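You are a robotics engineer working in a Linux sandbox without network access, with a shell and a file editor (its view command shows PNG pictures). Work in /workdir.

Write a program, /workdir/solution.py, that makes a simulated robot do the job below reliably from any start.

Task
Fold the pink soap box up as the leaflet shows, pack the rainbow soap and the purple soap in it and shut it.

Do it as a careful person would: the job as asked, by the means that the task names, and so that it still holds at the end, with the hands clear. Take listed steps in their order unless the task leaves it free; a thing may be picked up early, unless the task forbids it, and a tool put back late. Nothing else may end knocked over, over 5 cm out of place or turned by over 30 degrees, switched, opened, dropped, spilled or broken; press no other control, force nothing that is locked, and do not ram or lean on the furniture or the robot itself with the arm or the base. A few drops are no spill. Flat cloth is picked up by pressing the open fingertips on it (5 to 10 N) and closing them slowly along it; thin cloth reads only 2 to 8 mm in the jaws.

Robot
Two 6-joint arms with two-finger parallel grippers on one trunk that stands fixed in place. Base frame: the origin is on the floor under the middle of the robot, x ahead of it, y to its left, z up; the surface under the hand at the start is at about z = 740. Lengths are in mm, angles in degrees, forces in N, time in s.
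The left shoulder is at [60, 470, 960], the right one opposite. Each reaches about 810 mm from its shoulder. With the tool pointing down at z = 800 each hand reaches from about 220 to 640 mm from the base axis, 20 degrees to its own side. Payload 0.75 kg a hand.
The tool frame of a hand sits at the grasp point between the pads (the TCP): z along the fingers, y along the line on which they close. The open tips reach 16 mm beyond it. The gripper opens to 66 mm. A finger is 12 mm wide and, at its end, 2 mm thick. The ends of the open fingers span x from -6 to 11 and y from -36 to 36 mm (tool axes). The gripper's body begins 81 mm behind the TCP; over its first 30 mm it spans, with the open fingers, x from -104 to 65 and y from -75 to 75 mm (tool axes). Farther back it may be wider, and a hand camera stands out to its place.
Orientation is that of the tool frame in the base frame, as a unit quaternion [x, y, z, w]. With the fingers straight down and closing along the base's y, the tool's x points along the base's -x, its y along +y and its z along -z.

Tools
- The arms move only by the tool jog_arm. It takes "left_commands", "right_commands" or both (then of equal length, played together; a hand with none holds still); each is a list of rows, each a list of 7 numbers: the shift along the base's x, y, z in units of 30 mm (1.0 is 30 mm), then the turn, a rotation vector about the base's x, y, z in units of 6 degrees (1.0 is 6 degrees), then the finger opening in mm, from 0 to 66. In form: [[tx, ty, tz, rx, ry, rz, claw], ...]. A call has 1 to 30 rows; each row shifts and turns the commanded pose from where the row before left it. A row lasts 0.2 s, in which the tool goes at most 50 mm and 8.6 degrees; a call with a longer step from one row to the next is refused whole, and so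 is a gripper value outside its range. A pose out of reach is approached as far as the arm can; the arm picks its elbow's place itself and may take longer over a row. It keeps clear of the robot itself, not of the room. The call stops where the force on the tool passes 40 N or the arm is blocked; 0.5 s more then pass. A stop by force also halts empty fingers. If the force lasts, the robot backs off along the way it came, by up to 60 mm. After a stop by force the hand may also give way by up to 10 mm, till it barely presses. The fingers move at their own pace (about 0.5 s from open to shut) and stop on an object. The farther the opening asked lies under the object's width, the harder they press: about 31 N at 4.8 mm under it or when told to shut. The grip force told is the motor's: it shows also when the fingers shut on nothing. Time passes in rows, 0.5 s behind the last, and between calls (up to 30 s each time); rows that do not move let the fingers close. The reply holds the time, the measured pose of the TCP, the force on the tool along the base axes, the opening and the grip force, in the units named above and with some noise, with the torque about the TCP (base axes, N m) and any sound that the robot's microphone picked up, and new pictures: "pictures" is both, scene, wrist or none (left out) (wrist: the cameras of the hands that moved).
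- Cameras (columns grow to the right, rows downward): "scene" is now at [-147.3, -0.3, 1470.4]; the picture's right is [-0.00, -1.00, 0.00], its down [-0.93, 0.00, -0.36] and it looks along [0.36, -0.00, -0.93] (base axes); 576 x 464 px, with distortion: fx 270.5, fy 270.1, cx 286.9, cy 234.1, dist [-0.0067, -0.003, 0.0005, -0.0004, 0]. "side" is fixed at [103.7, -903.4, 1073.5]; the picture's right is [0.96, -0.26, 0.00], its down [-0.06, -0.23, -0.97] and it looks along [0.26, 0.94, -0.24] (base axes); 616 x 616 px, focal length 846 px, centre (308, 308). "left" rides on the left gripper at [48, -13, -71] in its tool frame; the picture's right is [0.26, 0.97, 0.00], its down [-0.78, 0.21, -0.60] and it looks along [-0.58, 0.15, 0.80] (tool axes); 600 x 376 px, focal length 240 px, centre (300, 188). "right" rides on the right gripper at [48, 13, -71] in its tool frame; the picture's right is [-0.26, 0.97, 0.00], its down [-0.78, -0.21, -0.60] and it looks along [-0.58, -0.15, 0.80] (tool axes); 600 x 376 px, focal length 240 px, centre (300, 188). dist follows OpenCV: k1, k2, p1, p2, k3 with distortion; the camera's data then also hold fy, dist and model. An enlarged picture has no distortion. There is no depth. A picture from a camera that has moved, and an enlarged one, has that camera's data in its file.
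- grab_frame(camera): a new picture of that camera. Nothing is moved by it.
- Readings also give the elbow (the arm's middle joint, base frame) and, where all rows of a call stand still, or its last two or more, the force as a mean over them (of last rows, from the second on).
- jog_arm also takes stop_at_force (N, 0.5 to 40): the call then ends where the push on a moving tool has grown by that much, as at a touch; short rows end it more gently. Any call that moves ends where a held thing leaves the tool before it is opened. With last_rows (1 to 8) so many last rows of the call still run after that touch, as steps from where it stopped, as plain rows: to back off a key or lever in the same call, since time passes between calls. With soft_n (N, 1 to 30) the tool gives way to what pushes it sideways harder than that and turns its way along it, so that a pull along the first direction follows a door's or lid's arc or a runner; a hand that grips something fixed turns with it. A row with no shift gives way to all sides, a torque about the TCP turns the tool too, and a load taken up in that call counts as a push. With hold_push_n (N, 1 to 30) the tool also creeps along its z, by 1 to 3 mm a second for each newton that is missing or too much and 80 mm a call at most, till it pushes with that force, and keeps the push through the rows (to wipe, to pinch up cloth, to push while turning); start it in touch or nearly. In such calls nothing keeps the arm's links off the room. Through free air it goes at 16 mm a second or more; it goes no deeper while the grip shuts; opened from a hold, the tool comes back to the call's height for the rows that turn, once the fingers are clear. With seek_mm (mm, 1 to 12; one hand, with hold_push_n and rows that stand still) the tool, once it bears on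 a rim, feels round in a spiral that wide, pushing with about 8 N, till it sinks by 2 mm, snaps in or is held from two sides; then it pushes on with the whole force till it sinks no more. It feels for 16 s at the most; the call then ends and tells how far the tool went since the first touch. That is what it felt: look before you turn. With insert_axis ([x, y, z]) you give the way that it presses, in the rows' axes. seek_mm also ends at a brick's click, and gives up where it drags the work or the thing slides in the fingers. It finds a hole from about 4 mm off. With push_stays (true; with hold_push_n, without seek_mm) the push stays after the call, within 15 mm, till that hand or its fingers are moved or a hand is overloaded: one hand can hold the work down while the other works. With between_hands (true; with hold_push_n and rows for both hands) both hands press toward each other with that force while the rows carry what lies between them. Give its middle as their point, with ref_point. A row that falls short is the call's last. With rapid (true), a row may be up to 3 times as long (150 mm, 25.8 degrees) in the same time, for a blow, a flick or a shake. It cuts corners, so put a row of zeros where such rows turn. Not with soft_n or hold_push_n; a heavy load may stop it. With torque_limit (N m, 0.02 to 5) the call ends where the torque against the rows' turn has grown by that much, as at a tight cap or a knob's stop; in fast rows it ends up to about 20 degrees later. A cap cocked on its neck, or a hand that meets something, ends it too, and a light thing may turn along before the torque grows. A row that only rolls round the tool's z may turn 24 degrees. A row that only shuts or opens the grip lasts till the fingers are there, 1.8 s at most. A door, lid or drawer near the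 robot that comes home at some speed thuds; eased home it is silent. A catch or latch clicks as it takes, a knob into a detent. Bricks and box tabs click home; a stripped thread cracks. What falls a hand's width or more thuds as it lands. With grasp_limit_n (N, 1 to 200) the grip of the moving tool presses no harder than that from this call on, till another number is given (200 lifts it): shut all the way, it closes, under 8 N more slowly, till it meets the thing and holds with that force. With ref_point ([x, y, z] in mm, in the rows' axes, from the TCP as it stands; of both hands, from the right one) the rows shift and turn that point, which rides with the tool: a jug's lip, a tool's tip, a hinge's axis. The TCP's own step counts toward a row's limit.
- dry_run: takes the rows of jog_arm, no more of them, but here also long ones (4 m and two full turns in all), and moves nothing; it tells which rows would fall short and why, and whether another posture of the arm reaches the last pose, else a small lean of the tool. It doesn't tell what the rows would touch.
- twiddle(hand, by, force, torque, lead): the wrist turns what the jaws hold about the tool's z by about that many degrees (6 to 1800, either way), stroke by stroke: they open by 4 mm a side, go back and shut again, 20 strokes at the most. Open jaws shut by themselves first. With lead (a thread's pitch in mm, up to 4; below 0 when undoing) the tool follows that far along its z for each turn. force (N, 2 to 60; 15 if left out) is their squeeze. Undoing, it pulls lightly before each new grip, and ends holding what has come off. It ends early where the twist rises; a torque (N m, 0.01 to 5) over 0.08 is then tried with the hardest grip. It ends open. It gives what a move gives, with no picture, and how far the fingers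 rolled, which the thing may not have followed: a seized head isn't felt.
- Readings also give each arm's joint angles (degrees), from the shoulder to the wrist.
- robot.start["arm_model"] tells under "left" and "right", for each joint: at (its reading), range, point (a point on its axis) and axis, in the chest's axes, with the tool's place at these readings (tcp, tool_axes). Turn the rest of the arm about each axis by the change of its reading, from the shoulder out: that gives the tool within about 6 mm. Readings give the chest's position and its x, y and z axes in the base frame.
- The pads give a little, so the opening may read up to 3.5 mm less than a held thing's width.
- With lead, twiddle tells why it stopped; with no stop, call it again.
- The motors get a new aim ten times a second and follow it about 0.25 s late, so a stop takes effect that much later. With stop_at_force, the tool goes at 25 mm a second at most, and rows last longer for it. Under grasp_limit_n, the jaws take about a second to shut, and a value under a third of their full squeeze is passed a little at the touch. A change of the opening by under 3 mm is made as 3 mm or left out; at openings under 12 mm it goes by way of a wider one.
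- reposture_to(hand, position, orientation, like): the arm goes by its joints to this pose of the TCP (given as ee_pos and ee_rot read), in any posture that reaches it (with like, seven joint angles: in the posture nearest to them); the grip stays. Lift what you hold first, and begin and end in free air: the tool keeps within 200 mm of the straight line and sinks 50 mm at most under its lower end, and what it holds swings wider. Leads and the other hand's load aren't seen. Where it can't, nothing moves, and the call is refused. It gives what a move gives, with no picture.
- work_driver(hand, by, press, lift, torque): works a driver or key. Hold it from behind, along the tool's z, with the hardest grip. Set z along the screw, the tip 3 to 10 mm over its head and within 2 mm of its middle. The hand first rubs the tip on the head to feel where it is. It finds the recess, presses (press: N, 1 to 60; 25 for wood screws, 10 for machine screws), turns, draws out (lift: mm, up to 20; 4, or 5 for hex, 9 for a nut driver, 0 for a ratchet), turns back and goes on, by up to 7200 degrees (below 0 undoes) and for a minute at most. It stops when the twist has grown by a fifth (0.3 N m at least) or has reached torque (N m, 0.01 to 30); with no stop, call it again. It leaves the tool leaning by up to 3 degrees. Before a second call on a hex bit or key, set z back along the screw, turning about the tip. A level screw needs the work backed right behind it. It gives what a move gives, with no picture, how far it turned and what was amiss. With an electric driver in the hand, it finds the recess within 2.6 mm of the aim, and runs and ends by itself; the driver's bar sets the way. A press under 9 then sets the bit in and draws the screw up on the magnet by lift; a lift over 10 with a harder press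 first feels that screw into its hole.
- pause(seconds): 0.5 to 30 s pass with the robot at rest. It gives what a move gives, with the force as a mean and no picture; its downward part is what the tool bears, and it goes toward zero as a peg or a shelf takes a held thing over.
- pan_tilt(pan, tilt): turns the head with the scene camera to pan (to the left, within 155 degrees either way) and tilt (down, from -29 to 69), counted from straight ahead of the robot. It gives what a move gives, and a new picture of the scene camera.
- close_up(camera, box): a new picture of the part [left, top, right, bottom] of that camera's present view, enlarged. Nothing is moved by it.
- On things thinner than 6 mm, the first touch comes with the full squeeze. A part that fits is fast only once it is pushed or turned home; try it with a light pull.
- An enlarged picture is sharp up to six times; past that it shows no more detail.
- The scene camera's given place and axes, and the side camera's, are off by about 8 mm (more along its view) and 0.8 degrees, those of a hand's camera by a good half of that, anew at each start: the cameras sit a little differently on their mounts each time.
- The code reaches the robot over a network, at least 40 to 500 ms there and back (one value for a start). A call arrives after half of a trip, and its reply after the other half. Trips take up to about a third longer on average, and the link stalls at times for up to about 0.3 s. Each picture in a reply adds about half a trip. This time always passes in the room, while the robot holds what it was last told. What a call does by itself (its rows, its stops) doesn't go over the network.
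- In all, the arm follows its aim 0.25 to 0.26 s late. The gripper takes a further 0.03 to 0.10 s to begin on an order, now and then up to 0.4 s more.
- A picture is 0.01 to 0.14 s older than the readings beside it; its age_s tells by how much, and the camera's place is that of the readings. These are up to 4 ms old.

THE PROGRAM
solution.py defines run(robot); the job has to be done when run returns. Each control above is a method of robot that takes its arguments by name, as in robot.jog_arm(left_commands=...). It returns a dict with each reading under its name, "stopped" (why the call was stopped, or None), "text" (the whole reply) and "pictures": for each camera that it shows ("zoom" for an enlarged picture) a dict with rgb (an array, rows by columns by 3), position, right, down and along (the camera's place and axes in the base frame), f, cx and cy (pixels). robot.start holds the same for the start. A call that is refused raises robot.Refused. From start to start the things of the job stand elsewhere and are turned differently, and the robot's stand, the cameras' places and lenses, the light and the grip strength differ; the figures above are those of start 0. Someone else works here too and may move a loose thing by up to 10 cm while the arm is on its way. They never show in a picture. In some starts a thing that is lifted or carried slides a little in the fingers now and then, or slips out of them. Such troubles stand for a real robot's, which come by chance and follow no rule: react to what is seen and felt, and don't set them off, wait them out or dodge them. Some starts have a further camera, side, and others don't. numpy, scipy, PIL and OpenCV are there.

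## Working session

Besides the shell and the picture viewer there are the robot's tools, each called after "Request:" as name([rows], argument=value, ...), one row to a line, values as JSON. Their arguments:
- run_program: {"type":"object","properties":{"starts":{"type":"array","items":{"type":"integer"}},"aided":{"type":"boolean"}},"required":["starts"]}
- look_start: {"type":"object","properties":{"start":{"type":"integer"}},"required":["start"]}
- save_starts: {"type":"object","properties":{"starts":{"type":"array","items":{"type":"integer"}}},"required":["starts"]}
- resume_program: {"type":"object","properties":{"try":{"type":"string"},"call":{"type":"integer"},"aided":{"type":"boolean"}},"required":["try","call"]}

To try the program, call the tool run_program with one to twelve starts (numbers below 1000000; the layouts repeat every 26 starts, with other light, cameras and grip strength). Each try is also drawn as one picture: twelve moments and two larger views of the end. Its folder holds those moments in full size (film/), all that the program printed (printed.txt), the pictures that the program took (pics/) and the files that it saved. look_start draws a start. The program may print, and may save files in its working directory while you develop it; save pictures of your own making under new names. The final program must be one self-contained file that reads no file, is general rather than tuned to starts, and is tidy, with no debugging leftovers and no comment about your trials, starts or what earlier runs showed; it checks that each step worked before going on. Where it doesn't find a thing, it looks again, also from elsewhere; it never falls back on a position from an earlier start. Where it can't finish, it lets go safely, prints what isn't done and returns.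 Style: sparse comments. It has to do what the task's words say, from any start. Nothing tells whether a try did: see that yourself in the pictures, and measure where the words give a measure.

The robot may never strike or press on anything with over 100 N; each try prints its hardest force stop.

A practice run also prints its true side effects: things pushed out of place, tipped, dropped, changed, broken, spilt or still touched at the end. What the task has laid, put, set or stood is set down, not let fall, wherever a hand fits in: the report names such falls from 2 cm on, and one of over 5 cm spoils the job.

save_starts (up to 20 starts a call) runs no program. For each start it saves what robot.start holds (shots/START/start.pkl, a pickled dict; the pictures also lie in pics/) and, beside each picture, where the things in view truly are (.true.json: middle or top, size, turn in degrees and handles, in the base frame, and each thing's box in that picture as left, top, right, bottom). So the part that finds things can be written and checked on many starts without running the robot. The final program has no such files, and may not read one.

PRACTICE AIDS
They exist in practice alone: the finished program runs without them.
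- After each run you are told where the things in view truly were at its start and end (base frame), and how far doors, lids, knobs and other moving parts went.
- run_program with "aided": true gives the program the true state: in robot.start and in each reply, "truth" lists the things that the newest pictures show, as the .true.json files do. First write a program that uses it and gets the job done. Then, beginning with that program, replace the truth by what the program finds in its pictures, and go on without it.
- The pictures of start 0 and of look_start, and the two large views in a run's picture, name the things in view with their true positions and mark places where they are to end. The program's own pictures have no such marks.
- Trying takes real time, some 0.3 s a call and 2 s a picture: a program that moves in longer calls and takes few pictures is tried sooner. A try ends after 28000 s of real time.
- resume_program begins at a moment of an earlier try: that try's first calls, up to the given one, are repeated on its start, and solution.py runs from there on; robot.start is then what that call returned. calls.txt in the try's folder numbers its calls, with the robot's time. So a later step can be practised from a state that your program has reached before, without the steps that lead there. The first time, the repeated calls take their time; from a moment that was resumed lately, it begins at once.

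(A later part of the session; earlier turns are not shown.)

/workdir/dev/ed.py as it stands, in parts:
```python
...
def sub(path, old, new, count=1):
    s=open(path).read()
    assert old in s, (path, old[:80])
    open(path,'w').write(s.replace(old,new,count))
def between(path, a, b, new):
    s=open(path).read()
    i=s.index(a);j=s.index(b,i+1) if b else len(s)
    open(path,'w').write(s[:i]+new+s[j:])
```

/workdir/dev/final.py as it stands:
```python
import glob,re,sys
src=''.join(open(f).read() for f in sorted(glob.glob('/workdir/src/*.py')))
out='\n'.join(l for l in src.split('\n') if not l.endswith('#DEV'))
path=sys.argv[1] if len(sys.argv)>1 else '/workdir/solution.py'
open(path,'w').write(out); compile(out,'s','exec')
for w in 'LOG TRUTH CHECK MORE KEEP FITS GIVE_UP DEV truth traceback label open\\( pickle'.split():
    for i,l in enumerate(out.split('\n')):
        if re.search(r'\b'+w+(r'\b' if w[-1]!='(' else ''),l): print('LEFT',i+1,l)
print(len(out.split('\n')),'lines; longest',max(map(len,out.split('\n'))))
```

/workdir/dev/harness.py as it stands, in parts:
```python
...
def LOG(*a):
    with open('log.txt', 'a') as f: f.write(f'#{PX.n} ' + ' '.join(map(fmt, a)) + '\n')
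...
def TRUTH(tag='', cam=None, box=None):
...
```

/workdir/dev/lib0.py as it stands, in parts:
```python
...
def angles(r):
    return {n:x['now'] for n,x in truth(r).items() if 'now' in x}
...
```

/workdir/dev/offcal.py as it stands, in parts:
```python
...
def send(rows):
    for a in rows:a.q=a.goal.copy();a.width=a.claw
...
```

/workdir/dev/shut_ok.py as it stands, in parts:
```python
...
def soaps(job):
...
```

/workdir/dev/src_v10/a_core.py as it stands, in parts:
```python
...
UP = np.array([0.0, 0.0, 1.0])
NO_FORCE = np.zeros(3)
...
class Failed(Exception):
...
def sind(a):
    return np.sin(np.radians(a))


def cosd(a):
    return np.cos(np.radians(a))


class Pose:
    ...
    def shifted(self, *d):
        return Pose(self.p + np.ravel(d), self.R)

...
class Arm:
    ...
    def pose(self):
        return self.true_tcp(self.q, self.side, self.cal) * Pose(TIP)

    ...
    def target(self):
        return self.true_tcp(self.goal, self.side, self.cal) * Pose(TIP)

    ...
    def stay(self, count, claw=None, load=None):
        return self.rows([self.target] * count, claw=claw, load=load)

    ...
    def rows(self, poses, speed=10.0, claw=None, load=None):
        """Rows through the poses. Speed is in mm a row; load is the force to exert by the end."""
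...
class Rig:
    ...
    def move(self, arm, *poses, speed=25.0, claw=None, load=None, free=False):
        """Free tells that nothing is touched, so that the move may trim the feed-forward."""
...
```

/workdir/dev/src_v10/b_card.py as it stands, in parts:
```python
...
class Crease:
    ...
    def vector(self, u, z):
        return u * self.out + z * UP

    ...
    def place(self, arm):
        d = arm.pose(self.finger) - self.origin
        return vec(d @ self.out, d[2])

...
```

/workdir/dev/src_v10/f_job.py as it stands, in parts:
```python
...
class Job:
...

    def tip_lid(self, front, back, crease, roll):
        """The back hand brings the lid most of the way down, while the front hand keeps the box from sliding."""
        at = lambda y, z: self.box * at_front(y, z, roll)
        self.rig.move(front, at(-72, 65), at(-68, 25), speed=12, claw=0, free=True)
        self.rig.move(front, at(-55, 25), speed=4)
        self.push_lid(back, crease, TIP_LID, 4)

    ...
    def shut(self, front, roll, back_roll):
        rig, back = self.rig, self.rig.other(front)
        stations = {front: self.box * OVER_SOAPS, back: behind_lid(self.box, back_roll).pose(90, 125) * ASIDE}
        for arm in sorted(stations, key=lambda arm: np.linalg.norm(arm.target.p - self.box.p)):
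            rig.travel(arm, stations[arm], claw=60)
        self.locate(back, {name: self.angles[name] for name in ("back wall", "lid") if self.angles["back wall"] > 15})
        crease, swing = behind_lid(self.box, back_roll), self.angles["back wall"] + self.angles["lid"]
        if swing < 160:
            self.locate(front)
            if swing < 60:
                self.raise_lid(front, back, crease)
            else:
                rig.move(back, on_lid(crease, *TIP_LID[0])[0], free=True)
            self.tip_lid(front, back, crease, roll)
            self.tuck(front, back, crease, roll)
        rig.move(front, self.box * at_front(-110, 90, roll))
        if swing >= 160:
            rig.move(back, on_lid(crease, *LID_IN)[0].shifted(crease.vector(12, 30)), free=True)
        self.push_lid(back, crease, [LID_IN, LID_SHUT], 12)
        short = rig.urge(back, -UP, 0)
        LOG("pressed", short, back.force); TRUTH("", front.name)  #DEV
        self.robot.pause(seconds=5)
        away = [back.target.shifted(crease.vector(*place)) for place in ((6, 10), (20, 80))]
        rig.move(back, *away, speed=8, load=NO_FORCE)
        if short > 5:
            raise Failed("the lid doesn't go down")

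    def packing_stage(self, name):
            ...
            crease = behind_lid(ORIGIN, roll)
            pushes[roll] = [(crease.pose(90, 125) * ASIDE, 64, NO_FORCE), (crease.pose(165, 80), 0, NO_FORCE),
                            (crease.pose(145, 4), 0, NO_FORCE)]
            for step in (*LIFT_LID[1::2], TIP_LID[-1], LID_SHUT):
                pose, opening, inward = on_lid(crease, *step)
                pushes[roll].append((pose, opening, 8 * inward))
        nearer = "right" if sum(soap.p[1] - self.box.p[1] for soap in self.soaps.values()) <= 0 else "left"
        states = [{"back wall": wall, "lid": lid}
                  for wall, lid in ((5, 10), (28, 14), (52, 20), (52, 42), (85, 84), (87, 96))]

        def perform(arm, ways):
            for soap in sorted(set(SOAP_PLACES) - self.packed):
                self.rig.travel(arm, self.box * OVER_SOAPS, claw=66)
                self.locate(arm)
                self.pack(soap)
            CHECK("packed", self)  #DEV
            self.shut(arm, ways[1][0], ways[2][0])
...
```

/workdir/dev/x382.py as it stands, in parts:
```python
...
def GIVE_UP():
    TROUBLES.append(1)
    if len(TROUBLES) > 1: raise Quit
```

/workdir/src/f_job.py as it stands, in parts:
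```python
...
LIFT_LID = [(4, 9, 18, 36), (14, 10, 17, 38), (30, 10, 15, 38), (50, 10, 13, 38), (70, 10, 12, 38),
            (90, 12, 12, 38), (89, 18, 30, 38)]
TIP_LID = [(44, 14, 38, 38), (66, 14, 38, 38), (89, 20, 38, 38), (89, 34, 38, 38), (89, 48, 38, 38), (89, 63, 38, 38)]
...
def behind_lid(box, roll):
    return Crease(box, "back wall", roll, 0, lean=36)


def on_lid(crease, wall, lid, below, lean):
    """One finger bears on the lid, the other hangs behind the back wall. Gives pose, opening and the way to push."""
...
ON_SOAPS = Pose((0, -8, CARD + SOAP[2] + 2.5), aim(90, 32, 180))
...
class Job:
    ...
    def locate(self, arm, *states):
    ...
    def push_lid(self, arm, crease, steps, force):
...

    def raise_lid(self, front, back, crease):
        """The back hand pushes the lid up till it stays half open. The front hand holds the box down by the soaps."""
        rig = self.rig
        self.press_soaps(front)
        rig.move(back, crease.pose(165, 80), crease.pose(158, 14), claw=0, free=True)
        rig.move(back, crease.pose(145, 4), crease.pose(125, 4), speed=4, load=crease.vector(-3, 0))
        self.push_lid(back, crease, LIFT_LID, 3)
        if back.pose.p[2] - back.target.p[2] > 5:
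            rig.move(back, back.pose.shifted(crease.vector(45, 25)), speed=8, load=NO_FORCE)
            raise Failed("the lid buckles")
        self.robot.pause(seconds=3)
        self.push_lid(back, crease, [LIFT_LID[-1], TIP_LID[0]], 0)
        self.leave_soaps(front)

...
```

```bash
cd /workdir && cp dev/src_v10/f_job.py src/f_job.py && cat > dev/e32.py <<'EOF'
from ed import *
between(F, '''    def raise_lid(self''', '''    def tip_lid(self''', '''    def lift_lid(self, arm, crease):
        rig = self.rig
        rig.move(arm, crease.pose(165, 80), crease.pose(158, 14), claw=0, free=True)
        rig.move(arm, crease.pose(145, 4), crease.pose(125, 4), speed=4, load=crease.vector(-3, 0))
        self.push_lid(arm, crease, LIFT_LID, 3)
        if arm.pose.p[2] - arm.target.p[2] > 5:
            rig.move(arm, arm.pose.shifted(crease.vector(45, 25)), speed=8, load=NO_FORCE)
            raise Failed("the lid buckles")
        self.robot.pause(seconds=3)
        self.push_lid(arm, crease, [LIFT_LID[-1], TIP_LID[0]], 0)

    def lift_wall(self, arm, crease):
        """Where the lid's crease gives before the back wall's, the shut fingers get under the wall itself."""
        rig = self.rig
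        rig.move(arm, crease.pose(135, 90), crease.pose(125, 12), claw=0, free=True)
        rig.move(arm, crease.pose(70, 5), crease.pose(40, 4, 40), speed=6, load=crease.vector(-3, 0))
        LOG("under", crease.place(arm), arm.force); TRUTH("", arm.name)  #DEV
        arc = [crease.pose(36 * cosd(a) + 2, 36 * sind(a) - 8, 40) for a in range(20, 93, 6)]
        rig.move(arm, *arc, speed=4, load=crease.vector(-6, 0))
        LOG("wall", crease.place(arm), arm.pose.p - arm.target.p, arm.force); TRUTH("", arm.name)  #DEV
        self.robot.pause(seconds=6)
        rig.move(arm, crease.pose(45, 20), speed=6, load=NO_FORCE)
        rig.move(arm, crease.pose(80, 40), on_lid(crease, *TIP_LID[0])[0], speed=15)
        LOG("wall left"); TRUTH("", arm.name)  #DEV

    def raise_lid(self, front, back, crease, lift):
        """The back hand lifts the lid till it stays half open. The front hand holds the box down by the soaps."""
        rig, pressing = self.rig, self.box * ON_SOAPS
        rig.move(front, pressing.shifted(0, 0, 15), free=True)
        rig.send({front: front.rows([pressing], 4) + front.stay(4, load=-18 * UP)})
        lift(back, crease)
        away = [pressing.shifted(0, 0, 8), pressing.shifted(0, 0, 35)]
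        rig.send({front: front.stay(3, load=NO_FORCE) + front.rows(away, 8)})

''')
sub(F, '''        self.locate(back, {name: self.angles[name] for name in ("back wall", "lid") if self.angles["back wall"] > 15})
        crease, swing = behind_lid(self.box, back_roll), self.angles["back wall"] + self.angles["lid"]
        if swing < 160:
            self.locate(front)
            if swing < 60:
                self.raise_lid(front, back, crease)
''', '''        bent = {name: self.angles[name] for name in ("back wall", "lid")}
        self.locate(back, bent if sum(bent.values()) > 30 else {})
        wall, lid = (self.angles[name] for name in bent)
        crease, swing = behind_lid(self.box, back_roll), wall + lid
        if swing < 160:
            self.locate(front)
            if wall < 45 and lid > 24:
                self.raise_lid(front, back, crease, self.lift_wall)
            elif swing < 60:
                self.raise_lid(front, back, crease, self.lift_lid)
''')
sub(F, '''((5, 10), (28, 14), (52, 20), (52, 42), (85, 84), (87, 96))]''', '''((5, 10), (28, 14), (18, 42), (52, 20), (52, 42), (85, 84), (87, 96))]''')
EOF
cd dev && python3 e32.py && cd .. && sed -i 's/if len(TROUBLES) > 1: raise Quit/raise Quit/' dev/x382.py && python3 dev/build.py dev/x382.py
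```

```text
(no output)
```

Request:
resume_program(try="104_start382", call=487, aided=true)

```text
start 382: the program ran to its end; ended at 1252 s after 74 calls; force stops 0; side effects: none; picture: runs/109_start382/film.png
truly, at the start (base frame, mm): pink soap box middle [274.0, 105.0, 741.0], turned -79.0 degrees; rainbow soap middle [395.0, -175.0, 758.0], turned 19.0 degrees; pink soap box inside top [275.0, 105.0, 743.0], turned -79.0 degrees; purple soap middle [371.0, -82.0, 758.0], turned 12.0 degrees; soap board middle [383.0, -129.0, 743.0], turned 15.0 degrees; pink soap box right back ear middle [361.0, 16.0, 741.0], turned to 0.0 degrees (shut 90.0, open 0.0); pink soap box right side middle [294.0, 2.0, 741.0], turned to 0.0 degrees (shut 90.0, open 0.0); pink soap box right lid wing middle [426.0, 38.0, 741.0], turned to 0.0 degrees (shut 90.0, open 0.0); pink soap box front wall middle [205.0, 91.0, 741.0], turned to -0.0 degrees (shut 90.0, open 0.0); pink soap box back wall middle [342.0, 118.0, 741.0], turned to -0.0 degrees (shut 90.0, open 0.0); pink soap box right front ear middle [225.0, -11.0, 741.0], turned to 0.0 degrees (shut 90.0, open 0.0); pink soap box wall top middle [184.0, 87.0, 741.0], turned to -0.0 degrees (shut 90.0, open 0.0); pink soap box inner wall middle [164.0, 83.0, 741.0], turned to -0.0 degrees (shut 90.0, open 0.0); pink soap box left side middle [253.0, 207.0, 741.0], turned to 0.0 degrees (shut 90.0, open 0.0); pink soap box lid middle [405.0, 131.0, 741.0], turned to -0.0 degrees (shut 90.0, open 0.0); pink soap box left back ear middle [321.0, 220.0, 741.0], turned to 0.0 degrees (shut 90.0, open 0.0)
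truly, at the end (base frame, mm): pink soap box middle [341.0, 93.0, 741.0], turned -3.0 degrees; rainbow soap middle [306.0, 99.0, 755.0], turned -94.0 degrees; pink soap box inside top [341.0, 95.0, 743.0], turned -3.0 degrees; purple soap middle [372.0, 101.0, 755.0], turned 86.0 degrees; pink soap box back wall middle [344.0, 146.0, 760.0], turned to 86.3 degrees (shut 90.0, open 0.0); pink soap box right back ear middle [409.0, 138.0, 759.0], turned to 89.2 degrees (shut 90.0, open 0.0); pink soap box left back ear middle [278.0, 145.0, 759.0], turned to 89.2 degrees (shut 90.0, open 0.0); soap board middle [383.0, -128.0, 743.0], turned 15.0 degrees; pink soap box lid middle [341.0, 101.0, 775.0], turned to 97.2 degrees (shut 90.0, open 0.0); pink soap box left lid wing middle [260.0, 104.0, 762.0], turned to 95.0 degrees (shut 90.0, open 0.0); pink soap box right side middle [427.0, 88.0, 760.0], turned to 90.0 degrees (shut 90.0, open 0.0); pink soap box left side middle [254.0, 98.0, 760.0], turned to 90.0 degrees (shut 90.0, open 0.0)
truly, parts that move: pink soap box right back ear turns from 90 (shut) to 0 (open) degrees: 0 at the start, 0 to 97.1 on the way, 89.2 at the end; pink soap box right side turns from 90 (shut) to 0 (open) degrees: 0 at the start, 0 to 90 on the way, 90 at the end; pink soap box right lid wing turns from 90 (shut) to 0 (open) degrees: 0 at the start, 0 to 91.2 on the way, 90.8 at the end; pink soap box front wall turns from 90 (shut) to 0 (open) degrees: -0 at the start, -0 to 89.2 on the way, 89.2 at the end; pink soap box back wall turns from 90 (shut) to 0 (open) degrees: -0 at the start, -0 to 91 on the way, 86.3 at the end; pink soap box right front ear turns from 90 (shut) to 0 (open) degrees: 0 at the start, 0 to 89.4 on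 the way, 89.4 at the end; pink soap box wall top turns from 90 (shut) to 0 (open) degrees: -0 at the start, -0 to 83 on the way, 83 at the end; pink soap box inner wall turns from 90 (shut) to 0 (open) degrees: -0 at the start, -0 to 96.1 on the way, 95.8 at the end
```

```bash
cd /workdir; grep -v find_box $(ls -d runs/1*_start382 | tail -1)/log.txt | cut -c1-260 | tail -42
```

```text
#0 finger [[ -0.5  29.3 105.9] [-0.6 78.7 65.2]] [-3.3 -6.6 31.7] plan [ 0.  86.8 58.5] [-0.9 -7.6  7.4]
#2 backed {LF:61.7 WT:82.7 IW:96.1 FW:89.1 LID:42.1 LS:88.1 BW:23.0 LBE:83.9 RS:88.1 RBE:84.9 LLW:96.4} at [345.  88.  -3.   0.]
#8 states [[7212 26.7 39.1] [7327 28.6 38.2] [7308 25.5 41.6] [7324 29.3 37.6] [5626 53.6 52.3] [5308 86.3 74.7] [5266 86.3 90.7]]
#8 soap rainbow soap 8 [308.6  93.7 767. ] -93.0
#8 soap purple soap 3 [380.4  83.7 767. ] 91.0
#8 survey {RLW:91.2} err [-2.7  2.8  1.7]
#8 angles {left side:90 left lid wing:90 left front ear:90 left back ear:90 right side:90 right lid wing:90 right front ear:90 right back ear:90 front wall:89 wall top:85 inner wall:95 lid flap:60 back wall:28.6 lid:38.2} {'rainbow soap'}
#8 plan soaps and lid here 0.43 there [320.   80.   -1.3] 0.45 0.14
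#8 do soaps and lid [342.3  90.8  -1.3] 0.43 right [[[[27 180] 90] None] [90 None] [-90 None]]
#10 locate right [[87 0.99] [87 0.99]] [ 1.5 -2.2] {}  |  err [-1.2  0.6 -0.5]
#10 grip 0.00 left 0.0 -4.5
#13 soap purple soap 5 [382.6  78.4 767. ] 89.0 | err [-1.4 -3.6  0. ] -1.0
#15 soap grip 49.2
#18 locate left [[23 0.82] [23 0.82]] [-2.8  0.5] {}  |  err [-1.   0.1 -0. ] at [342.  89.  -3.   0.]
#22 soap purple soap 6 [372.6  96.3 766.9] 87.0 | err [-1.4 -1.7 -0.1] -1.0
#22 == packed t 1156 real 100
#25 locate left [[163 1.00] [162 1.00]] [ 2.6 -2.8] {back wall:13.4 lid:34.9}  |  {LF:55.5 RFE:89.4 LID:32.2 BW:16.4} err [ 1.6 -2.7 -1.6]
#26 locate right [[74 0.99] [81 0.99]] [-2.7  2.4] {}  |  err [-1.1 -0.3 -1.2]
#30 under [38.2  7. ] [-3.7  3.7  5.6] |  {LID:57.0 LF:66.1}
#32 wall [ 4.2 27.4] [ 1.2  3.4 -0.6] [-6.6 18.   7. ] |  {BW:90.7 LID:37.7 RBE:90.5 LF:60.3 LBE:90.4}
#36 wall left |  {BW:50.9 LBE:84.7 RBE:84.9}
#42 lid [89 63 38 38] [-0.7  1.4 -1.4] 64.0 |  {LID:63.7 BW:90.7 RBE:90.0 LBE:90.0} at [344.  89.  -3.   0.]
#47 tuck [-59.4  58.7] [-1.  -0.3 -2. ] |  {LF:62.5} at [343.  87.  -3.   0.]
#49 tuck [-54.2  52.5] [-0.9 -0.4 -2. ] |  {LF:79.3}
#51 tuck [-48.6  48.8] [-0.9 -0.6 -2. ] |  {LF:92.7}
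#53 tuck [-42.5  46.6] [-0.9 -0.6 -2.1] |  {LF:106}
#55 urged [-41.3  46.9] |  {LF:108}
#57 lid [89 78 38 30] [-1.3  4.5 -2.1] 63.6 |  {LF:109 LID:85.7 BW:84.1 RBE:88.8 LBE:88.8}
#58 sink -2.2 [-40.5  47.3] [-3.   9.  10.7] | 
#61 off [-3.7  3.7 -6.9] |  {LID:90.3 BW:85.3 LF:87.2 LLW:95.0} at [343.  89.  -2.   0.]
#64 lid [89 91 36 22] [-3.4  3.  -3.3] 64.4 |  {LID:93.1 BW:91.0 RBE:97.1 LBE:97.2 RS:89.9 LS:89.9}
#65 pressed -3.3 [-4.8  7.5 18.3] | 
#73 states [[1574 29.3 18.0] [2253 17.6 42.4] [2451 53.5 21.1] [5292 87.9 15.6] [5844 89.4 96.9] [5845 89.3 96.0]]
#73 soap rainbow soap 79 [ 268.9 -445.9  767. ] 8.0
#73 soap purple soap 69 [449.5 120.5 767. ] -3.0
#73 survey {BW:86.3 RBE:89.2 LBE:89.2 LID:97.2} err [-1.1  2.9  1.4] at [341.  93.  -3.   0.]
#73 == soaps_and_lid t 1246 real 343
#74 final
#74 end t 1246 real 352
```

```bash
cd /workdir && python3 dev/final.py; cp solution.py dev/solution_v11.py; rm -rf dev/src_v11; cp -r src dev/src_v11; diff dev/solution_v10.py solution.py; awk '{ if (length($0) > 120) print NR": "length($0) }' solution.py; python3 -m pyflakes solution.py 2>&1 | head; grep -c "LOG\|TRUTH\|DEV" solution.py
```

```text
LEFT 899         patches, _ = ndimage.label(grown(tall, 20))
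2024 lines; longest 120
1840,1841c1840,1863
<     def raise_lid(self, front, back, crease):
<         """The back hand pushes the lid up till it stays half open. The front hand holds the box down by the soaps."""
---
>     def lift_lid(self, arm, crease):
>         rig = self.rig
>         rig.move(arm, crease.pose(165, 80), crease.pose(158, 14), claw=0, free=True)
>         rig.move(arm, crease.pose(145, 4), crease.pose(125, 4), speed=4, load=crease.vector(-3, 0))
>         self.push_lid(arm, crease, LIFT_LID, 3)
>         if arm.pose.p[2] - arm.target.p[2] > 5:
>             rig.move(arm, arm.pose.shifted(crease.vector(45, 25)), speed=8, load=NO_FORCE)
>             raise Failed("the lid buckles")
>         self.robot.pause(seconds=3)
>         self.push_lid(arm, crease, [LIFT_LID[-1], TIP_LID[0]], 0)
> 
>     def lift_wall(self, arm, crease):
>         """Where the lid's crease gives before the back wall's, the shut fingers get under the wall itself."""
>         rig = self.rig
>         rig.move(arm, crease.pose(135, 90), crease.pose(125, 12), claw=0, free=True)
>         rig.move(arm, crease.pose(70, 5), crease.pose(40, 4, 40), speed=6, load=crease.vector(-3, 0))
>         arc = [crease.pose(36 * cosd(a) + 2, 36 * sind(a) - 8, 40) for a in range(20, 93, 6)]
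>         rig.move(arm, *arc, speed=4, load=crease.vector(-6, 0))
>         self.robot.pause(seconds=6)
>         rig.move(arm, crease.pose(45, 20), speed=6, load=NO_FORCE)
>         rig.move(arm, crease.pose(80, 40), on_lid(crease, *TIP_LID[0])[0], speed=15)
> 
>     def raise_lid(self, front, back, crease, lift):
>         """The back hand lifts the lid till it stays half open. The front hand holds the box down by the soaps."""
1845,1849c1867
<         rig.move(back, crease.pose(165, 80), crease.pose(158, 14), claw=0, free=True)
<         rig.move(back, crease.pose(145, 4), crease.pose(125, 4), speed=4, load=crease.vector(-3, 0))
<         self.push_lid(back, crease, LIFT_LID, 3)
<         self.robot.pause(seconds=3)
<         self.push_lid(back, crease, [LIFT_LID[-1], TIP_LID[0]], 0)
---
>         lift(back, crease)
1886,1887c1904,1907
<         self.locate(back, {name: self.angles[name] for name in ("back wall", "lid") if self.angles["back wall"] > 15})
<         crease, swing = behind_lid(self.box, back_roll), self.angles["back wall"] + self.angles["lid"]
---
>         bent = {name: self.angles[name] for name in ("back wall", "lid")}
>         self.locate(back, bent if sum(bent.values()) > 30 else {})
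>         wall, lid = (self.angles[name] for name in bent)
>         crease, swing = behind_lid(self.box, back_roll), wall + lid
1890,1891c1910,1913
<             if swing < 60:
<                 self.raise_lid(front, back, crease)
---
>             if wall < 45 and lid > 24:
>                 self.raise_lid(front, back, crease, self.lift_wall)
>             elif swing < 60:
>                 self.raise_lid(front, back, crease, self.lift_lid)
1922c1944
<                   for wall, lid in ((5, 10), (28, 14), (52, 20), (52, 42), (85, 84), (87, 96))]
---
>                   for wall, lid in ((5, 10), (28, 14), (18, 42), (52, 20), (52, 42), (85, 84), (87, 96))]
python3.13: No module named pyflakes
0
```

Request:
run_program(starts=[391,392,394,396,398,400,402,404,407,408,411,413])

```text
start 391: the program ran to its end; ended at 1282 s after 541 calls; force stops 0; side effects: none; picture: runs/110_start391/film.png
truly, at the start (base frame, mm): pink soap box middle [337.0, 184.0, 741.0], turned 150.0 degrees; rainbow soap middle [295.0, -188.0, 758.0], turned -58.0 degrees; pink soap box inside top [337.0, 182.0, 743.0], turned 150.0 degrees; purple soap middle [380.0, -142.0, 758.0], turned -65.0 degrees; pink soap box front wall middle [372.0, 244.0, 741.0], turned to -0.0 degrees (shut 90.0, open 0.0); pink soap box wall top middle [382.0, 263.0, 741.0], turned to -0.0 degrees (shut 90.0, open 0.0); pink soap box inner wall middle [393.0, 281.0, 741.0], turned to 0.0 degrees (shut 90.0, open 0.0); pink soap box left front ear middle [463.0, 193.0, 741.0], turned to 0.0 degrees (shut 90.0, open 0.0); pink soap box left side middle [428.0, 132.0, 741.0], turned to 0.0 degrees (shut 90.0, open 0.0); pink soap box back wall middle [303.0, 123.0, 741.0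], turned to -0.0 degrees (shut 90.0, open 0.0); pink soap box right front ear middle [281.0, 296.0, 741.0], turned to 0.0 degrees (shut 90.0, open 0.0); pink soap box right side middle [246.0, 236.0, 741.0], turned to 0.0 degrees (shut 90.0, open 0.0); pink soap box left back ear middle [394.0, 72.0, 741.0], turned to 0.0 degrees (shut 90.0, open 0.0); pink soap box right back ear middle [213.0, 175.0, 741.0], turned to 0.0 degrees (shut 90.0, open 0.0); pink soap box lid middle [271.0, 67.0, 741.0], turned to -0.0 degrees (shut 90.0, open 0.0); pink soap box left lid wing middle [352.0, 18.0, 741.0], turned to 0.0 degrees (shut 90.0, open 0.0)
truly, at the end (base frame, mm): pink soap box middle [384.0, 48.0, 741.0], turned -6.0 degrees; rainbow soap middle [350.0, 58.0, 755.0], turned -95.0 degrees; pink soap box inside top [384.0, 50.0, 743.0], turned -6.0 degrees; purple soap middle [416.0, 48.0, 755.0], turned -96.0 degrees; soap box leaflet middle [671.0, 317.0, 873.0], turned -103.0 degrees; soap board middle [338.0, -165.0, 743.0], turned -62.0 degrees; pink soap box back wall middle [389.0, 101.0, 760.0], turned to 86.3 degrees (shut 90.0, open 0.0); pink soap box left back ear middle [323.0, 103.0, 759.0], turned to 90.2 degrees (shut 90.0, open 0.0); pink soap box right back ear middle [454.0, 90.0, 759.0], turned to 90.2 degrees (shut 90.0, open 0.0)
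truly, parts that move: pink soap box front wall turns from 90 (shut) to 0 (open) degrees: -0 at the start, -0.1 to 90.7 on the way, 89.3 at the end; pink soap box wall top turns from 90 (shut) to 0 (open) degrees: -0 at the start, -0 to 109.1 on the way, 85.3 at the end; pink soap box inner wall turns from 90 (shut) to 0 (open) degrees: 0 at the start, 0 to 109.3 on the way, 95.1 at the end; pink soap box left front ear turns from 90 (shut) to 0 (open) degrees: 0 at the start, -8.8 to 144.6 on the way, 89.4 at the end; pink soap box left side turns from 90 (shut) to 0 (open) degrees: 0 at the start, -0.1 to 138.4 on the way, 89.9 at the end; pink soap box back wall turns from 90 (shut) to 0 (open) degrees: -0 at the start, -0.2 to 90.7 on the way, 86.3 at the end; pink soap box right front ear turns from 90 (shut) to 0 (open) degrees: 0 at the start, -4.9 to 143.9 on the way, 89.4 at the end; pink soap box right side turns from 90 (shut) to 0 (open) degrees: 0 at the start, 0 to 136.6 on the way, 89.9 at the end

start 392: the program ran to its end; ended at 1065 s after 474 calls; force stops 0; side effects: none; picture: runs/110_start392/film.png
truly, at the start (base frame, mm): pink soap box middle [366.0, 105.0, 741.0], turned -121.0 degrees; rainbow soap middle [416.0, -230.0, 758.0], turned 79.0 degrees; pink soap box inside top [368.0, 104.0, 743.0], turned -121.0 degrees; purple soap middle [323.0, -206.0, 758.0], turned 72.0 degrees; pink soap box front wall middle [307.0, 141.0, 741.0], turned to -0.0 degrees (shut 90.0, open 0.0); pink soap box wall top middle [288.0, 152.0, 741.0], turned to -0.0 degrees (shut 90.0, open 0.0); pink soap box inner wall middle [270.0, 163.0, 741.0], turned to -0.0 degrees (shut 90.0, open 0.0); pink soap box left front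 ear middle [360.0, 231.0, 741.0], turned to 0.0 degrees (shut 90.0, open 0.0); pink soap box left side middle [420.0, 195.0, 741.0], turned to 0.0 degrees (shut 90.0, open 0.0); pink soap box right front ear middle [253.0, 52.0, 741.0], turned to 0.0 degrees (shut 90.0, open 0.0); pink soap box back wall middle [426.0, 69.0, 741.0], turned to -0.0 degrees (shut 90.0, open 0.0); pink soap box right side middle [313.0, 16.0, 741.0], turned to 0.0 degrees (shut 90.0, open 0.0); soap board middle [369.0, -218.0, 743.0], turned 75.0 degrees; pink soap box left back ear middle [479.0, 159.0, 741.0], turned to 0.0 degrees (shut 90.0, open 0.0); pink soap box right back ear middle [372.0, -20.0, 741.0], turned to 0.0 degrees (shut 90.0, open 0.0); pink soap box lid middle [482.0, 36.0, 741.0], turned to -0.0 degrees (shut 90.0, open 0.0)
truly, at the end (base frame, mm): pink soap box middle [400.0, 45.0, 741.0], turned -6.0 degrees; rainbow soap middle [367.0, 51.0, 755.0], turned 84.0 degrees; pink soap box inside top [401.0, 47.0, 743.0], turned -6.0 degrees; purple soap middle [431.0, 44.0, 755.0], turned 84.0 degrees; soap board middle [370.0, -218.0, 743.0], turned 75.0 degrees; pink soap box left back ear middle [340.0, 99.0, 759.0], turned to 89.8 degrees (shut 90.0, open 0.0); pink soap box back wall middle [405.0, 98.0, 760.0], turned to 86.3 degrees (shut 90.0, open 0.0); pink soap box right back ear middle [471.0, 87.0, 759.0], turned to 90.0 degrees (shut 90.0, open 0.0); soap box leaflet middle [689.0, 172.0, 873.0], turned -85.0 degrees
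truly, parts that move: pink soap box front wall turns from 90 (shut) to 0 (open) degrees: -0 at the start, -0 to 92 on the way, 89.2 at the end; pink soap box wall top turns from 90 (shut) to 0 (open) degrees: -0 at the start, -0 to 102.4 on the way, 81.5 at the end; pink soap box inner wall turns from 90 (shut) to 0 (open) degrees: -0 at the start, -0 to 109.2 on the way, 97.2 at the end; pink soap box left front ear turns from 90 (shut) to 0 (open) degrees: 0 at the start, -5 to 144.5 on the way, 89.4 at the end; pink soap box left side turns from 90 (shut) to 0 (open) degrees: 0 at the start, 0 to 136.6 on the way, 90 at the end; pink soap box right front ear turns from 90 (shut) to 0 (open) degrees: 0 at the start, -11.5 to 140.9 on the way, 89.4 at the end; pink soap box back wall turns from 90 (shut) to 0 (open) degrees: -0 at the start, -0.2 to 90.7 on the way, 86.3 at the end; pink soap box right side turns from 90 (shut) to 0 (open) degrees: 0 at the start, 0 to 139.6 on the way, 90 at the end

start 394: the program ran to its end; ended at 1314 s after 489 calls; force stops 0; side effects: none; picture: runs/110_start394/film.png
truly, at the start (base frame, mm): pink soap box middle [392.0, 175.0, 741.0], turned -11.0 degrees; rainbow soap middle [343.0, -151.0, 758.0], turned -168.0 degrees; pink soap box inside top [392.0, 176.0, 743.0], turned -11.0 degrees; purple soap middle [356.0, -246.0, 758.0], turned -175.0 degrees; pink soap box front wall middle [379.0, 106.0, 741.0], turned to -0.0 degrees (shut 90.0, open 0.0); pink soap box wall top middle [375.0, 85.0, 741.0], turned to -0.0 degrees (shut 90.0, open 0.0); pink soap box inner wall middle [371.0, 64.0, 741.0], turned to -0.0 degrees (shut 90.0, open 0.0); pink soap box right front ear middle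 [482.0, 86.0, 741.0], turned to 0.0 degrees (shut 90.0, open 0.0); pink soap box right side middle [495.0, 155.0, 741.0], turned to 0.0 degrees (shut 90.0, open 0.0); pink soap box back wall middle [405.0, 243.0, 741.0], turned to -0.0 degrees (shut 90.0, open 0.0); pink soap box left front ear middle [277.0, 125.0, 741.0], turned to 0.0 degrees (shut 90.0, open 0.0); pink soap box left side middle [289.0, 194.0, 741.0], turned to 0.0 degrees (shut 90.0, open 0.0); pink soap box right back ear middle [507.0, 223.0, 741.0], turned to 0.0 degrees (shut 90.0, open 0.0); pink soap box left back ear middle [302.0, 261.0, 741.0], turned to 0.0 degrees (shut 90.0, open 0.0); pink soap box lid middle [417.0, 307.0, 741.0], turned to -0.0 degrees (shut 90.0, open 0.0); pink soap box right lid wing middle [510.0, 291.0, 741.0], turned to 0.0 degrees (shut 90.0, open 0.0)
truly, at the end (base frame, mm): pink soap box middle [384.0, 33.0, 741.0], turned -2.0 degrees; rainbow soap middle [349.0, 39.0, 755.0], turned 89.0 degrees; pink soap box inside top [384.0, 35.0, 743.0], turned -2.0 degrees; purple soap middle [421.0, 40.0, 755.0], turned 92.0 degrees; soap board middle [350.0, -198.0, 743.0], turned -172.0 degrees; soap box leaflet middle [707.0, 258.0, 873.0], turned -106.0 degrees; pink soap box back wall middle [385.0, 86.0, 760.0], turned to 86.3 degrees (shut 90.0, open 0.0); pink soap box left back ear middle [319.0, 84.0, 759.0], turned to 89.2 degrees (shut 90.0, open 0.0)
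truly, parts that move: pink soap box front wall turns from 90 (shut) to 0 (open) degrees: -0 at the start, -0.2 to 93.1 on the way, 89.2 at the end; pink soap box wall top turns from 90 (shut) to 0 (open) degrees: -0 at the start, -0 to 109.4 on the way, 81.5 at the end; pink soap box inner wall turns from 90 (shut) to 0 (open) degrees: -0 at the start, -0 to 109 on the way, 97.3 at the end; pink soap box right front ear turns from 90 (shut) to 0 (open) degrees: 0 at the start, -3.5 to 141.7 on the way, 89.4 at the end; pink soap box right side turns from 90 (shut) to 0 (open) degrees: 0 at the start, 0 to 135.9 on the way, 90 at the end; pink soap box back wall turns from 90 (shut) to 0 (open) degrees: -0 at the start, -0.1 to 91 on the way, 86.3 at the end; pink soap box left front ear turns from 90 (shut) to 0 (open) degrees: 0 at the start, -13 to 144.1 on the way, 89.4 at the end; pink soap box left side turns from 90 (shut) to 0 (open) degrees: 0 at the start, -0.1 to 140.3 on the way, 90 at the end

start 396: the program ran to its end; ended at 1243 s after 523 calls; force stops 0; side effects: none; picture: runs/110_start396/film.png
truly, at the start (base frame, mm): pink soap box middle [327.0, 244.0, 741.0], turned 8.0 degrees; rainbow soap middle [495.0, -44.0, 758.0], turned 83.0 degrees; pink soap box inside top [327.0, 245.0, 743.0], turned 8.0 degrees; purple soap middle [401.0, -26.0, 758.0], turned 76.0 degrees; pink soap box back wall middle [317.0, 313.0, 741.0], turned to -0.0 degrees (shut 90.0, open 0.0); pink soap box right back ear middle [421.0, 326.0, 741.0], turned to 0.0 degrees (shut 90.0, open 0.0); pink soap box lid middle [309.0, 377.0, 741.0], turned to -0.0 degrees (shut 90.0, open 0.0); pink soap box right side middle [431.0,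 258.0, 741.0], turned to 0.0 degrees (shut 90.0, open 0.0); pink soap box right lid wing middle [402.0, 392.0, 741.0], turned to 0.0 degrees (shut 90.0, open 0.0); pink soap box front wall middle [336.0, 175.0, 741.0], turned to -0.0 degrees (shut 90.0, open 0.0); pink soap box left back ear middle [214.0, 298.0, 741.0], turned to 0.0 degrees (shut 90.0, open 0.0); pink soap box left side middle [223.0, 229.0, 741.0], turned to 0.0 degrees (shut 90.0, open 0.0); pink soap box lid flap middle [300.0, 436.0, 741.0], turned to 0.0 degrees (shut 90.0, open 0.0); pink soap box left lid wing middle [214.0, 366.0, 741.0], turned to 0.0 degrees (shut 90.0, open 0.0); pink soap box wall top middle [339.0, 153.0, 741.0], turned to -0.0 degrees (shut 90.0, open 0.0); pink soap box right front ear middle [440.0, 188.0, 741.0], turned to 0.0 degrees (shut 90.0, open 0.0)
truly, at the end (base frame, mm): pink soap box middle [329.0, 112.0, 741.0], turned -5.0 degrees; rainbow soap middle [291.0, 114.0, 755.0], turned 85.0 degrees; pink soap box inside top [329.0, 113.0, 743.0], turned -5.0 degrees; purple soap middle [364.0, 120.0, 755.0], turned 86.0 degrees; pink soap box back wall middle [334.0, 164.0, 760.0], turned to 86.4 degrees (shut 90.0, open 0.0); pink soap box right back ear middle [399.0, 154.0, 759.0], turned to 90.2 degrees (shut 90.0, open 0.0); pink soap box left back ear middle [268.0, 165.0, 759.0], turned to 90.2 degrees (shut 90.0, open 0.0); pink soap box lid middle [330.0, 119.0, 775.0], turned to 97.2 degrees (shut 90.0, open 0.0); pink soap box right lid wing middle [410.0, 111.0, 762.0], turned to 94.8 degrees (shut 90.0, open 0.0); pink soap box right side middle [416.0, 105.0, 760.0], turned to 90.0 degrees (shut 90.0, open 0.0); pink soap box left lid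 wing middle [249.0, 124.0, 762.0], turned to 95.7 degrees (shut 90.0, open 0.0); pink soap box left side middle [243.0, 118.0, 760.0], turned to 90.0 degrees (shut 90.0, open 0.0)
truly, parts that move: pink soap box back wall turns from 90 (shut) to 0 (open) degrees: -0 at the start, -0.3 to 90.7 on the way, 86.4 at the end; pink soap box right back ear turns from 90 (shut) to 0 (open) degrees: 0 at the start, -0.5 to 145.5 on the way, 90.2 at the end; pink soap box lid turns from 90 (shut) to 0 (open) degrees: -0 at the start, -0.1 to 97.2 on the way, 97.2 at the end; pink soap box right side turns from 90 (shut) to 0 (open) degrees: 0 at the start, 0 to 134.4 on the way, 90 at the end; pink soap box right lid wing turns from 90 (shut) to 0 (open) degrees: 0 at the start, 0 to 171.5 on the way, 94.8 at the end; pink soap box front wall turns from 90 (shut) to 0 (open) degrees: -0 at the start, -0.1 to 92.5 on the way, 89.1 at the end; pink soap box left back ear turns from 90 (shut) to 0 (open) degrees: 0 at the start, -7.9 to 144.3 on the way, 90.2 at the end; pink soap box left side turns from 90 (shut) to 0 (open) degrees: 0 at the start, 0 to 137.9 on the way, 90 at the end

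start 398: the program ran to its end; ended at 1045 s after 485 calls; force stops 0; side effects: none; picture: runs/110_start398/film.png
truly, at the start (base frame, mm): pink soap box middle [351.0, 97.0, 741.0], turned -118.0 degrees; rainbow soap middle [343.0, -281.0, 758.0], turned -29.0 degrees; pink soap box inside top [353.0, 96.0, 743.0], turned -118.0 degrees; purple soap middle [395.0, -200.0, 758.0], turned -36.0 degrees; soap board middle [369.0, -241.0, 743.0], turned -33.0 degrees; pink soap box front wall middle [290.0, 130.0, 741.0], turned to -0.0 degrees (shut 90.0, open 0.0); pink soap box wall top middle [271.0, 140.0, 741.0], turned to -0.0 degrees (shut 90.0, open 0.0); pink soap box inner wall middle [252.0, 149.0, 741.0], turned to -0.0 degrees (shut 90.0, open 0.0); pink soap box left front ear middle [338.0, 222.0, 741.0], turned to 0.0 degrees (shut 90.0, open 0.0); pink soap box left side middle [400.0, 190.0, 741.0], turned to 0.0 degrees (shut 90.0, open 0.0); pink soap box right lid wing middle [428.0, -50.0, 741.0], turned to 0.0 degrees (shut 90.0, open 0.0); pink soap box back wall middle [413.0, 65.0, 741.0], turned to -0.0 degrees (shut 90.0, open 0.0); pink soap box right back ear middle [364.0, -27.0, 741.0], turned to 0.0 degrees (shut 90.0, open 0.0); pink soap box right front ear middle [241.0, 37.0, 741.0], turned to -0.0 degrees (shut 90.0, open 0.0); pink soap box right side middle [303.0, 5.0, 741.0], turned to 0.0 degrees (shut 90.0, open 0.0); pink soap box left back ear middle [461.0, 158.0, 741.0], turned to 0.0 degrees (shut 90.0, open 0.0)
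truly, at the end (base frame, mm): pink soap box middle [380.0, 51.0, 741.0], turned -4.0 degrees; rainbow soap middle [346.0, 60.0, 755.0], turned -92.0 degrees; pink soap box inside top [380.0, 53.0, 743.0], turned -4.0 degrees; purple soap middle [415.0, 52.0, 755.0], turned -94.0 degrees; soap board middle [369.0, -240.0, 743.0], turned -33.0 degrees; pink soap box back wall middle [384.0, 104.0, 760.0], turned to 86.3 degrees (shut 90.0, open 0.0); pink soap box left back ear middle [318.0, 104.0, 759.0], turned to 89.2 degrees (shut 90.0, open 0.0); pink soap box right back ear middle [449.0, 95.0, 759.0], turned to 89.2 degrees (shut 90.0, open 0.0)
truly, parts that move: pink soap box front wall turns from 90 (shut) to 0 (open) degrees: -0 at the start, -0.1 to 92.6 on the way, 89.1 at the end; pink soap box wall top turns from 90 (shut) to 0 (open) degrees: -0 at the start, -0 to 113.9 on the way, 84.4 at the end; pink soap box inner wall turns from 90 (shut) to 0 (open) degrees: -0 at the start, -0 to 108.9 on the way, 94.4 at the end; pink soap box left front ear turns from 90 (shut) to 0 (open) degrees: 0 at the start, -5.9 to 143 on the way, 89.4 at the end; pink soap box left side turns from 90 (shut) to 0 (open) degrees: 0 at the start, 0 to 137 on the way, 90 at the end; pink soap box right lid wing turns from 90 (shut) to 0 (open) degrees: 0 at the start, 0 to 168.2 on the way, 92.1 at the end; pink soap box back wall turns from 90 (shut) to 0 (open) degrees: -0 at the start, -0.1 to 90.7 on the way, 86.3 at the end; pink soap box right back ear turns from 90 (shut) to 0 (open) degrees: 0 at the start, -12.7 to 144.7 on the way, 89.2 at the end

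start 400: the program ran to its end; ended at 1078 s after 509 calls; force stops 0; side effects: none; picture: runs/110_start400/film.png
truly, at the start (base frame, mm): pink soap box middle [328.0, 167.0, 741.0], turned -147.0 degrees; rainbow soap middle [294.0, -324.0, 758.0], turned -20.0 degrees; pink soap box inside top [329.0, 166.0, 743.0], turned -147.0 degrees; purple soap middle [334.0, -236.0, 758.0], turned -27.0 degrees; pink soap box back wall middle [366.0, 109.0, 741.0], turned to -0.0 degrees (shut 90.0, open 0.0); pink soap box front wall middle [290.0, 226.0, 741.0], turned to -0.0 degrees (shut 90.0, open 0.0); pink soap box right side middle [240.0, 111.0, 741.0], turned to 0.0 degrees (shut 90.0, open 0.0); pink soap box right back ear middle [277.0, 53.0, 741.0], turned to 0.0 degrees (shut 90.0, open 0.0); pink soap box wall top middle [278.0, 244.0, 741.0], turned to -0.0 degrees (shut 90.0, open 0.0); pink soap box lid middle [400.0, 55.0, 741.0], turned to -0.0 degrees (shut 90.0, open 0.0); pink soap box left side middle [416.0, 224.0, 741.0], turned to 0.0 degrees (shut 90.0, open 0.0); pink soap box right lid wing middle [322.0, 1.0, 741.0], turned to 0.0 degrees (shut 90.0, open 0.0); soap board middle [314.0, -280.0, 743.0], turned -24.0 degrees; pink soap box right front ear middle [202.0, 170.0, 741.0], turned to 0.0 degrees (shut 90.0, open 0.0); pink soap box left back ear middle [453.0, 166.0, 741.0], turned to 0.0 degrees (shut 90.0, open 0.0); pink soap box inner wall middle [267.0, 262.0, 741.0], turned to -0.0 degrees (shut 90.0, open 0.0)
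truly, at the end (base frame, mm): pink soap box middle [381.0, 46.0, 741.0], turned -3.0 degrees; rainbow soap middle [346.0, 51.0, 755.0], turned -93.0 degrees; pink soap box inside top [381.0, 48.0, 743.0], turned -3.0 degrees; purple soap middle [414.0, 43.0, 755.0], turned -93.0 degrees; soap board middle [314.0, -280.0, 743.0], turned -24.0 degrees; pink soap box back wall middle [384.0, 99.0, 760.0], turned to 86.3 degrees (shut 90.0, open 0.0); pink soap box left back ear middle [318.0, 98.0, 759.0], turned to 89.6 degrees (shut 90.0, open 0.0); pink soap box right back ear middle [450.0, 90.0, 759.0], turned to 89.9 degrees (shut 90.0, open 0.0)
truly, parts that move: pink soap box back wall turns from 90 (shut) to 0 (open) degrees: -0 at the start, -0.2 to 90.8 on the way, 86.3 at the end; pink soap box front wall turns from 90 (shut) to 0 (open) degrees: -0 at the start, -0.1 to 91 on the way, 89.2 at the end; pink soap box right side turns from 90 (shut) to 0 (open) degrees: 0 at the start, 0 to 138.9 on the way, 90 at the end; pink soap box right back ear turns from 90 (shut) to 0 (open) degrees: 0 at the start, -9.8 to 143 on the way, 89.9 at the end; pink soap box wall top turns from 90 (shut) to 0 (open) degrees: -0 at the start, -0.3 to 114.4 on the way, 82 at the end; pink soap box lid turns from 90 (shut) to 0 (open) degrees: -0 at the start, -0.2 to 97.2 on the way, 97.2 at the end; pink soap box left side turns from 90 (shut) to 0 (open) degrees: 0 at the start, 0 to 136.7 on the way, 90 at the end; pink soap box right lid wing turns from 90 (shut) to 0 (open) degrees: 0 at the start, 0 to 169.5 on the way, 93.1 at the end

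start 402: the program ran to its end; ended at 1272 s after 526 calls; force stops 0; side effects: none; picture: runs/110_start402/film.png
truly, at the start (base frame, mm): pink soap box middle [365.0, 243.0, 741.0], turned 172.0 degrees; rainbow soap middle [546.0, -178.0, 758.0], turned 67.0 degrees; pink soap box inside top [365.0, 241.0, 743.0], turned 172.0 degrees; purple soap middle [460.0, -134.0, 758.0], turned 60.0 degrees; pink soap box lid flap middle [337.0, 50.0, 741.0], turned to 0.0 degrees (shut 90.0, open 0.0); pink soap box lid middle [346.0, 110.0, 741.0], turned to -0.0 degrees (shut 90.0, open 0.0); pink soap box left lid wing middle [439.0, 94.0, 741.0], turned to 0.0 degrees (shut 90.0, open 0.0); pink soap box back wall middle [355.0, 174.0, 741.0], turned to -0.0 degrees (shut 90.0, open 0.0); pink soap box front wall middle [375.0, 312.0, 741.0], turned to -0.0 degrees (shut 90.0, open 0.0); pink soap box right side middle [262.0, 258.0, 741.0], turned to 0.0 degrees (shut 90.0, open 0.0); pink soap box right back ear middle [252.0, 190.0, 741.0], turned to 0.0 degrees (shut 90.0, open 0.0); pink soap box wall top middle [378.0, 333.0, 741.0], turned to -0.0 degrees (shut 90.0, open 0.0); soap board middle [503.0, -156.0, 743.0], turned 63.0 degrees; pink soap box right lid wing middle [252.0, 121.0, 741.0], turned to 0.0 degrees (shut 90.0, open 0.0); pink soap box right front ear middle [272.0, 327.0, 741.0], turned to 0.0 degrees (shut 90.0, open 0.0); pink soap box left side middle [469.0, 228.0, 741.0], turned to 0.0 degrees (shut 90.0, open 0.0)
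truly, at the end (base frame, mm): pink soap box middle [376.0, 46.0, 741.0], turned -2.0 degrees; rainbow soap middle [343.0, 52.0, 755.0], turned 88.0 degrees; pink soap box inside top [376.0, 48.0, 743.0], turned -2.0 degrees; purple soap middle [413.0, 42.0, 755.0], turned 87.0 degrees; soap board middle [503.0, -156.0, 743.0], turned 63.0 degrees; pink soap box back wall middle [378.0, 99.0, 760.0], turned to 87.0 degrees (shut 90.0, open 0.0); pink soap box left back ear middle [312.0, 97.0, 759.0], turned to 89.2 degrees (shut 90.0, open 0.0); pink soap box right back ear middle [443.0, 92.0, 759.0], turned to 89.2 degrees (shut 90.0, open 0.0)
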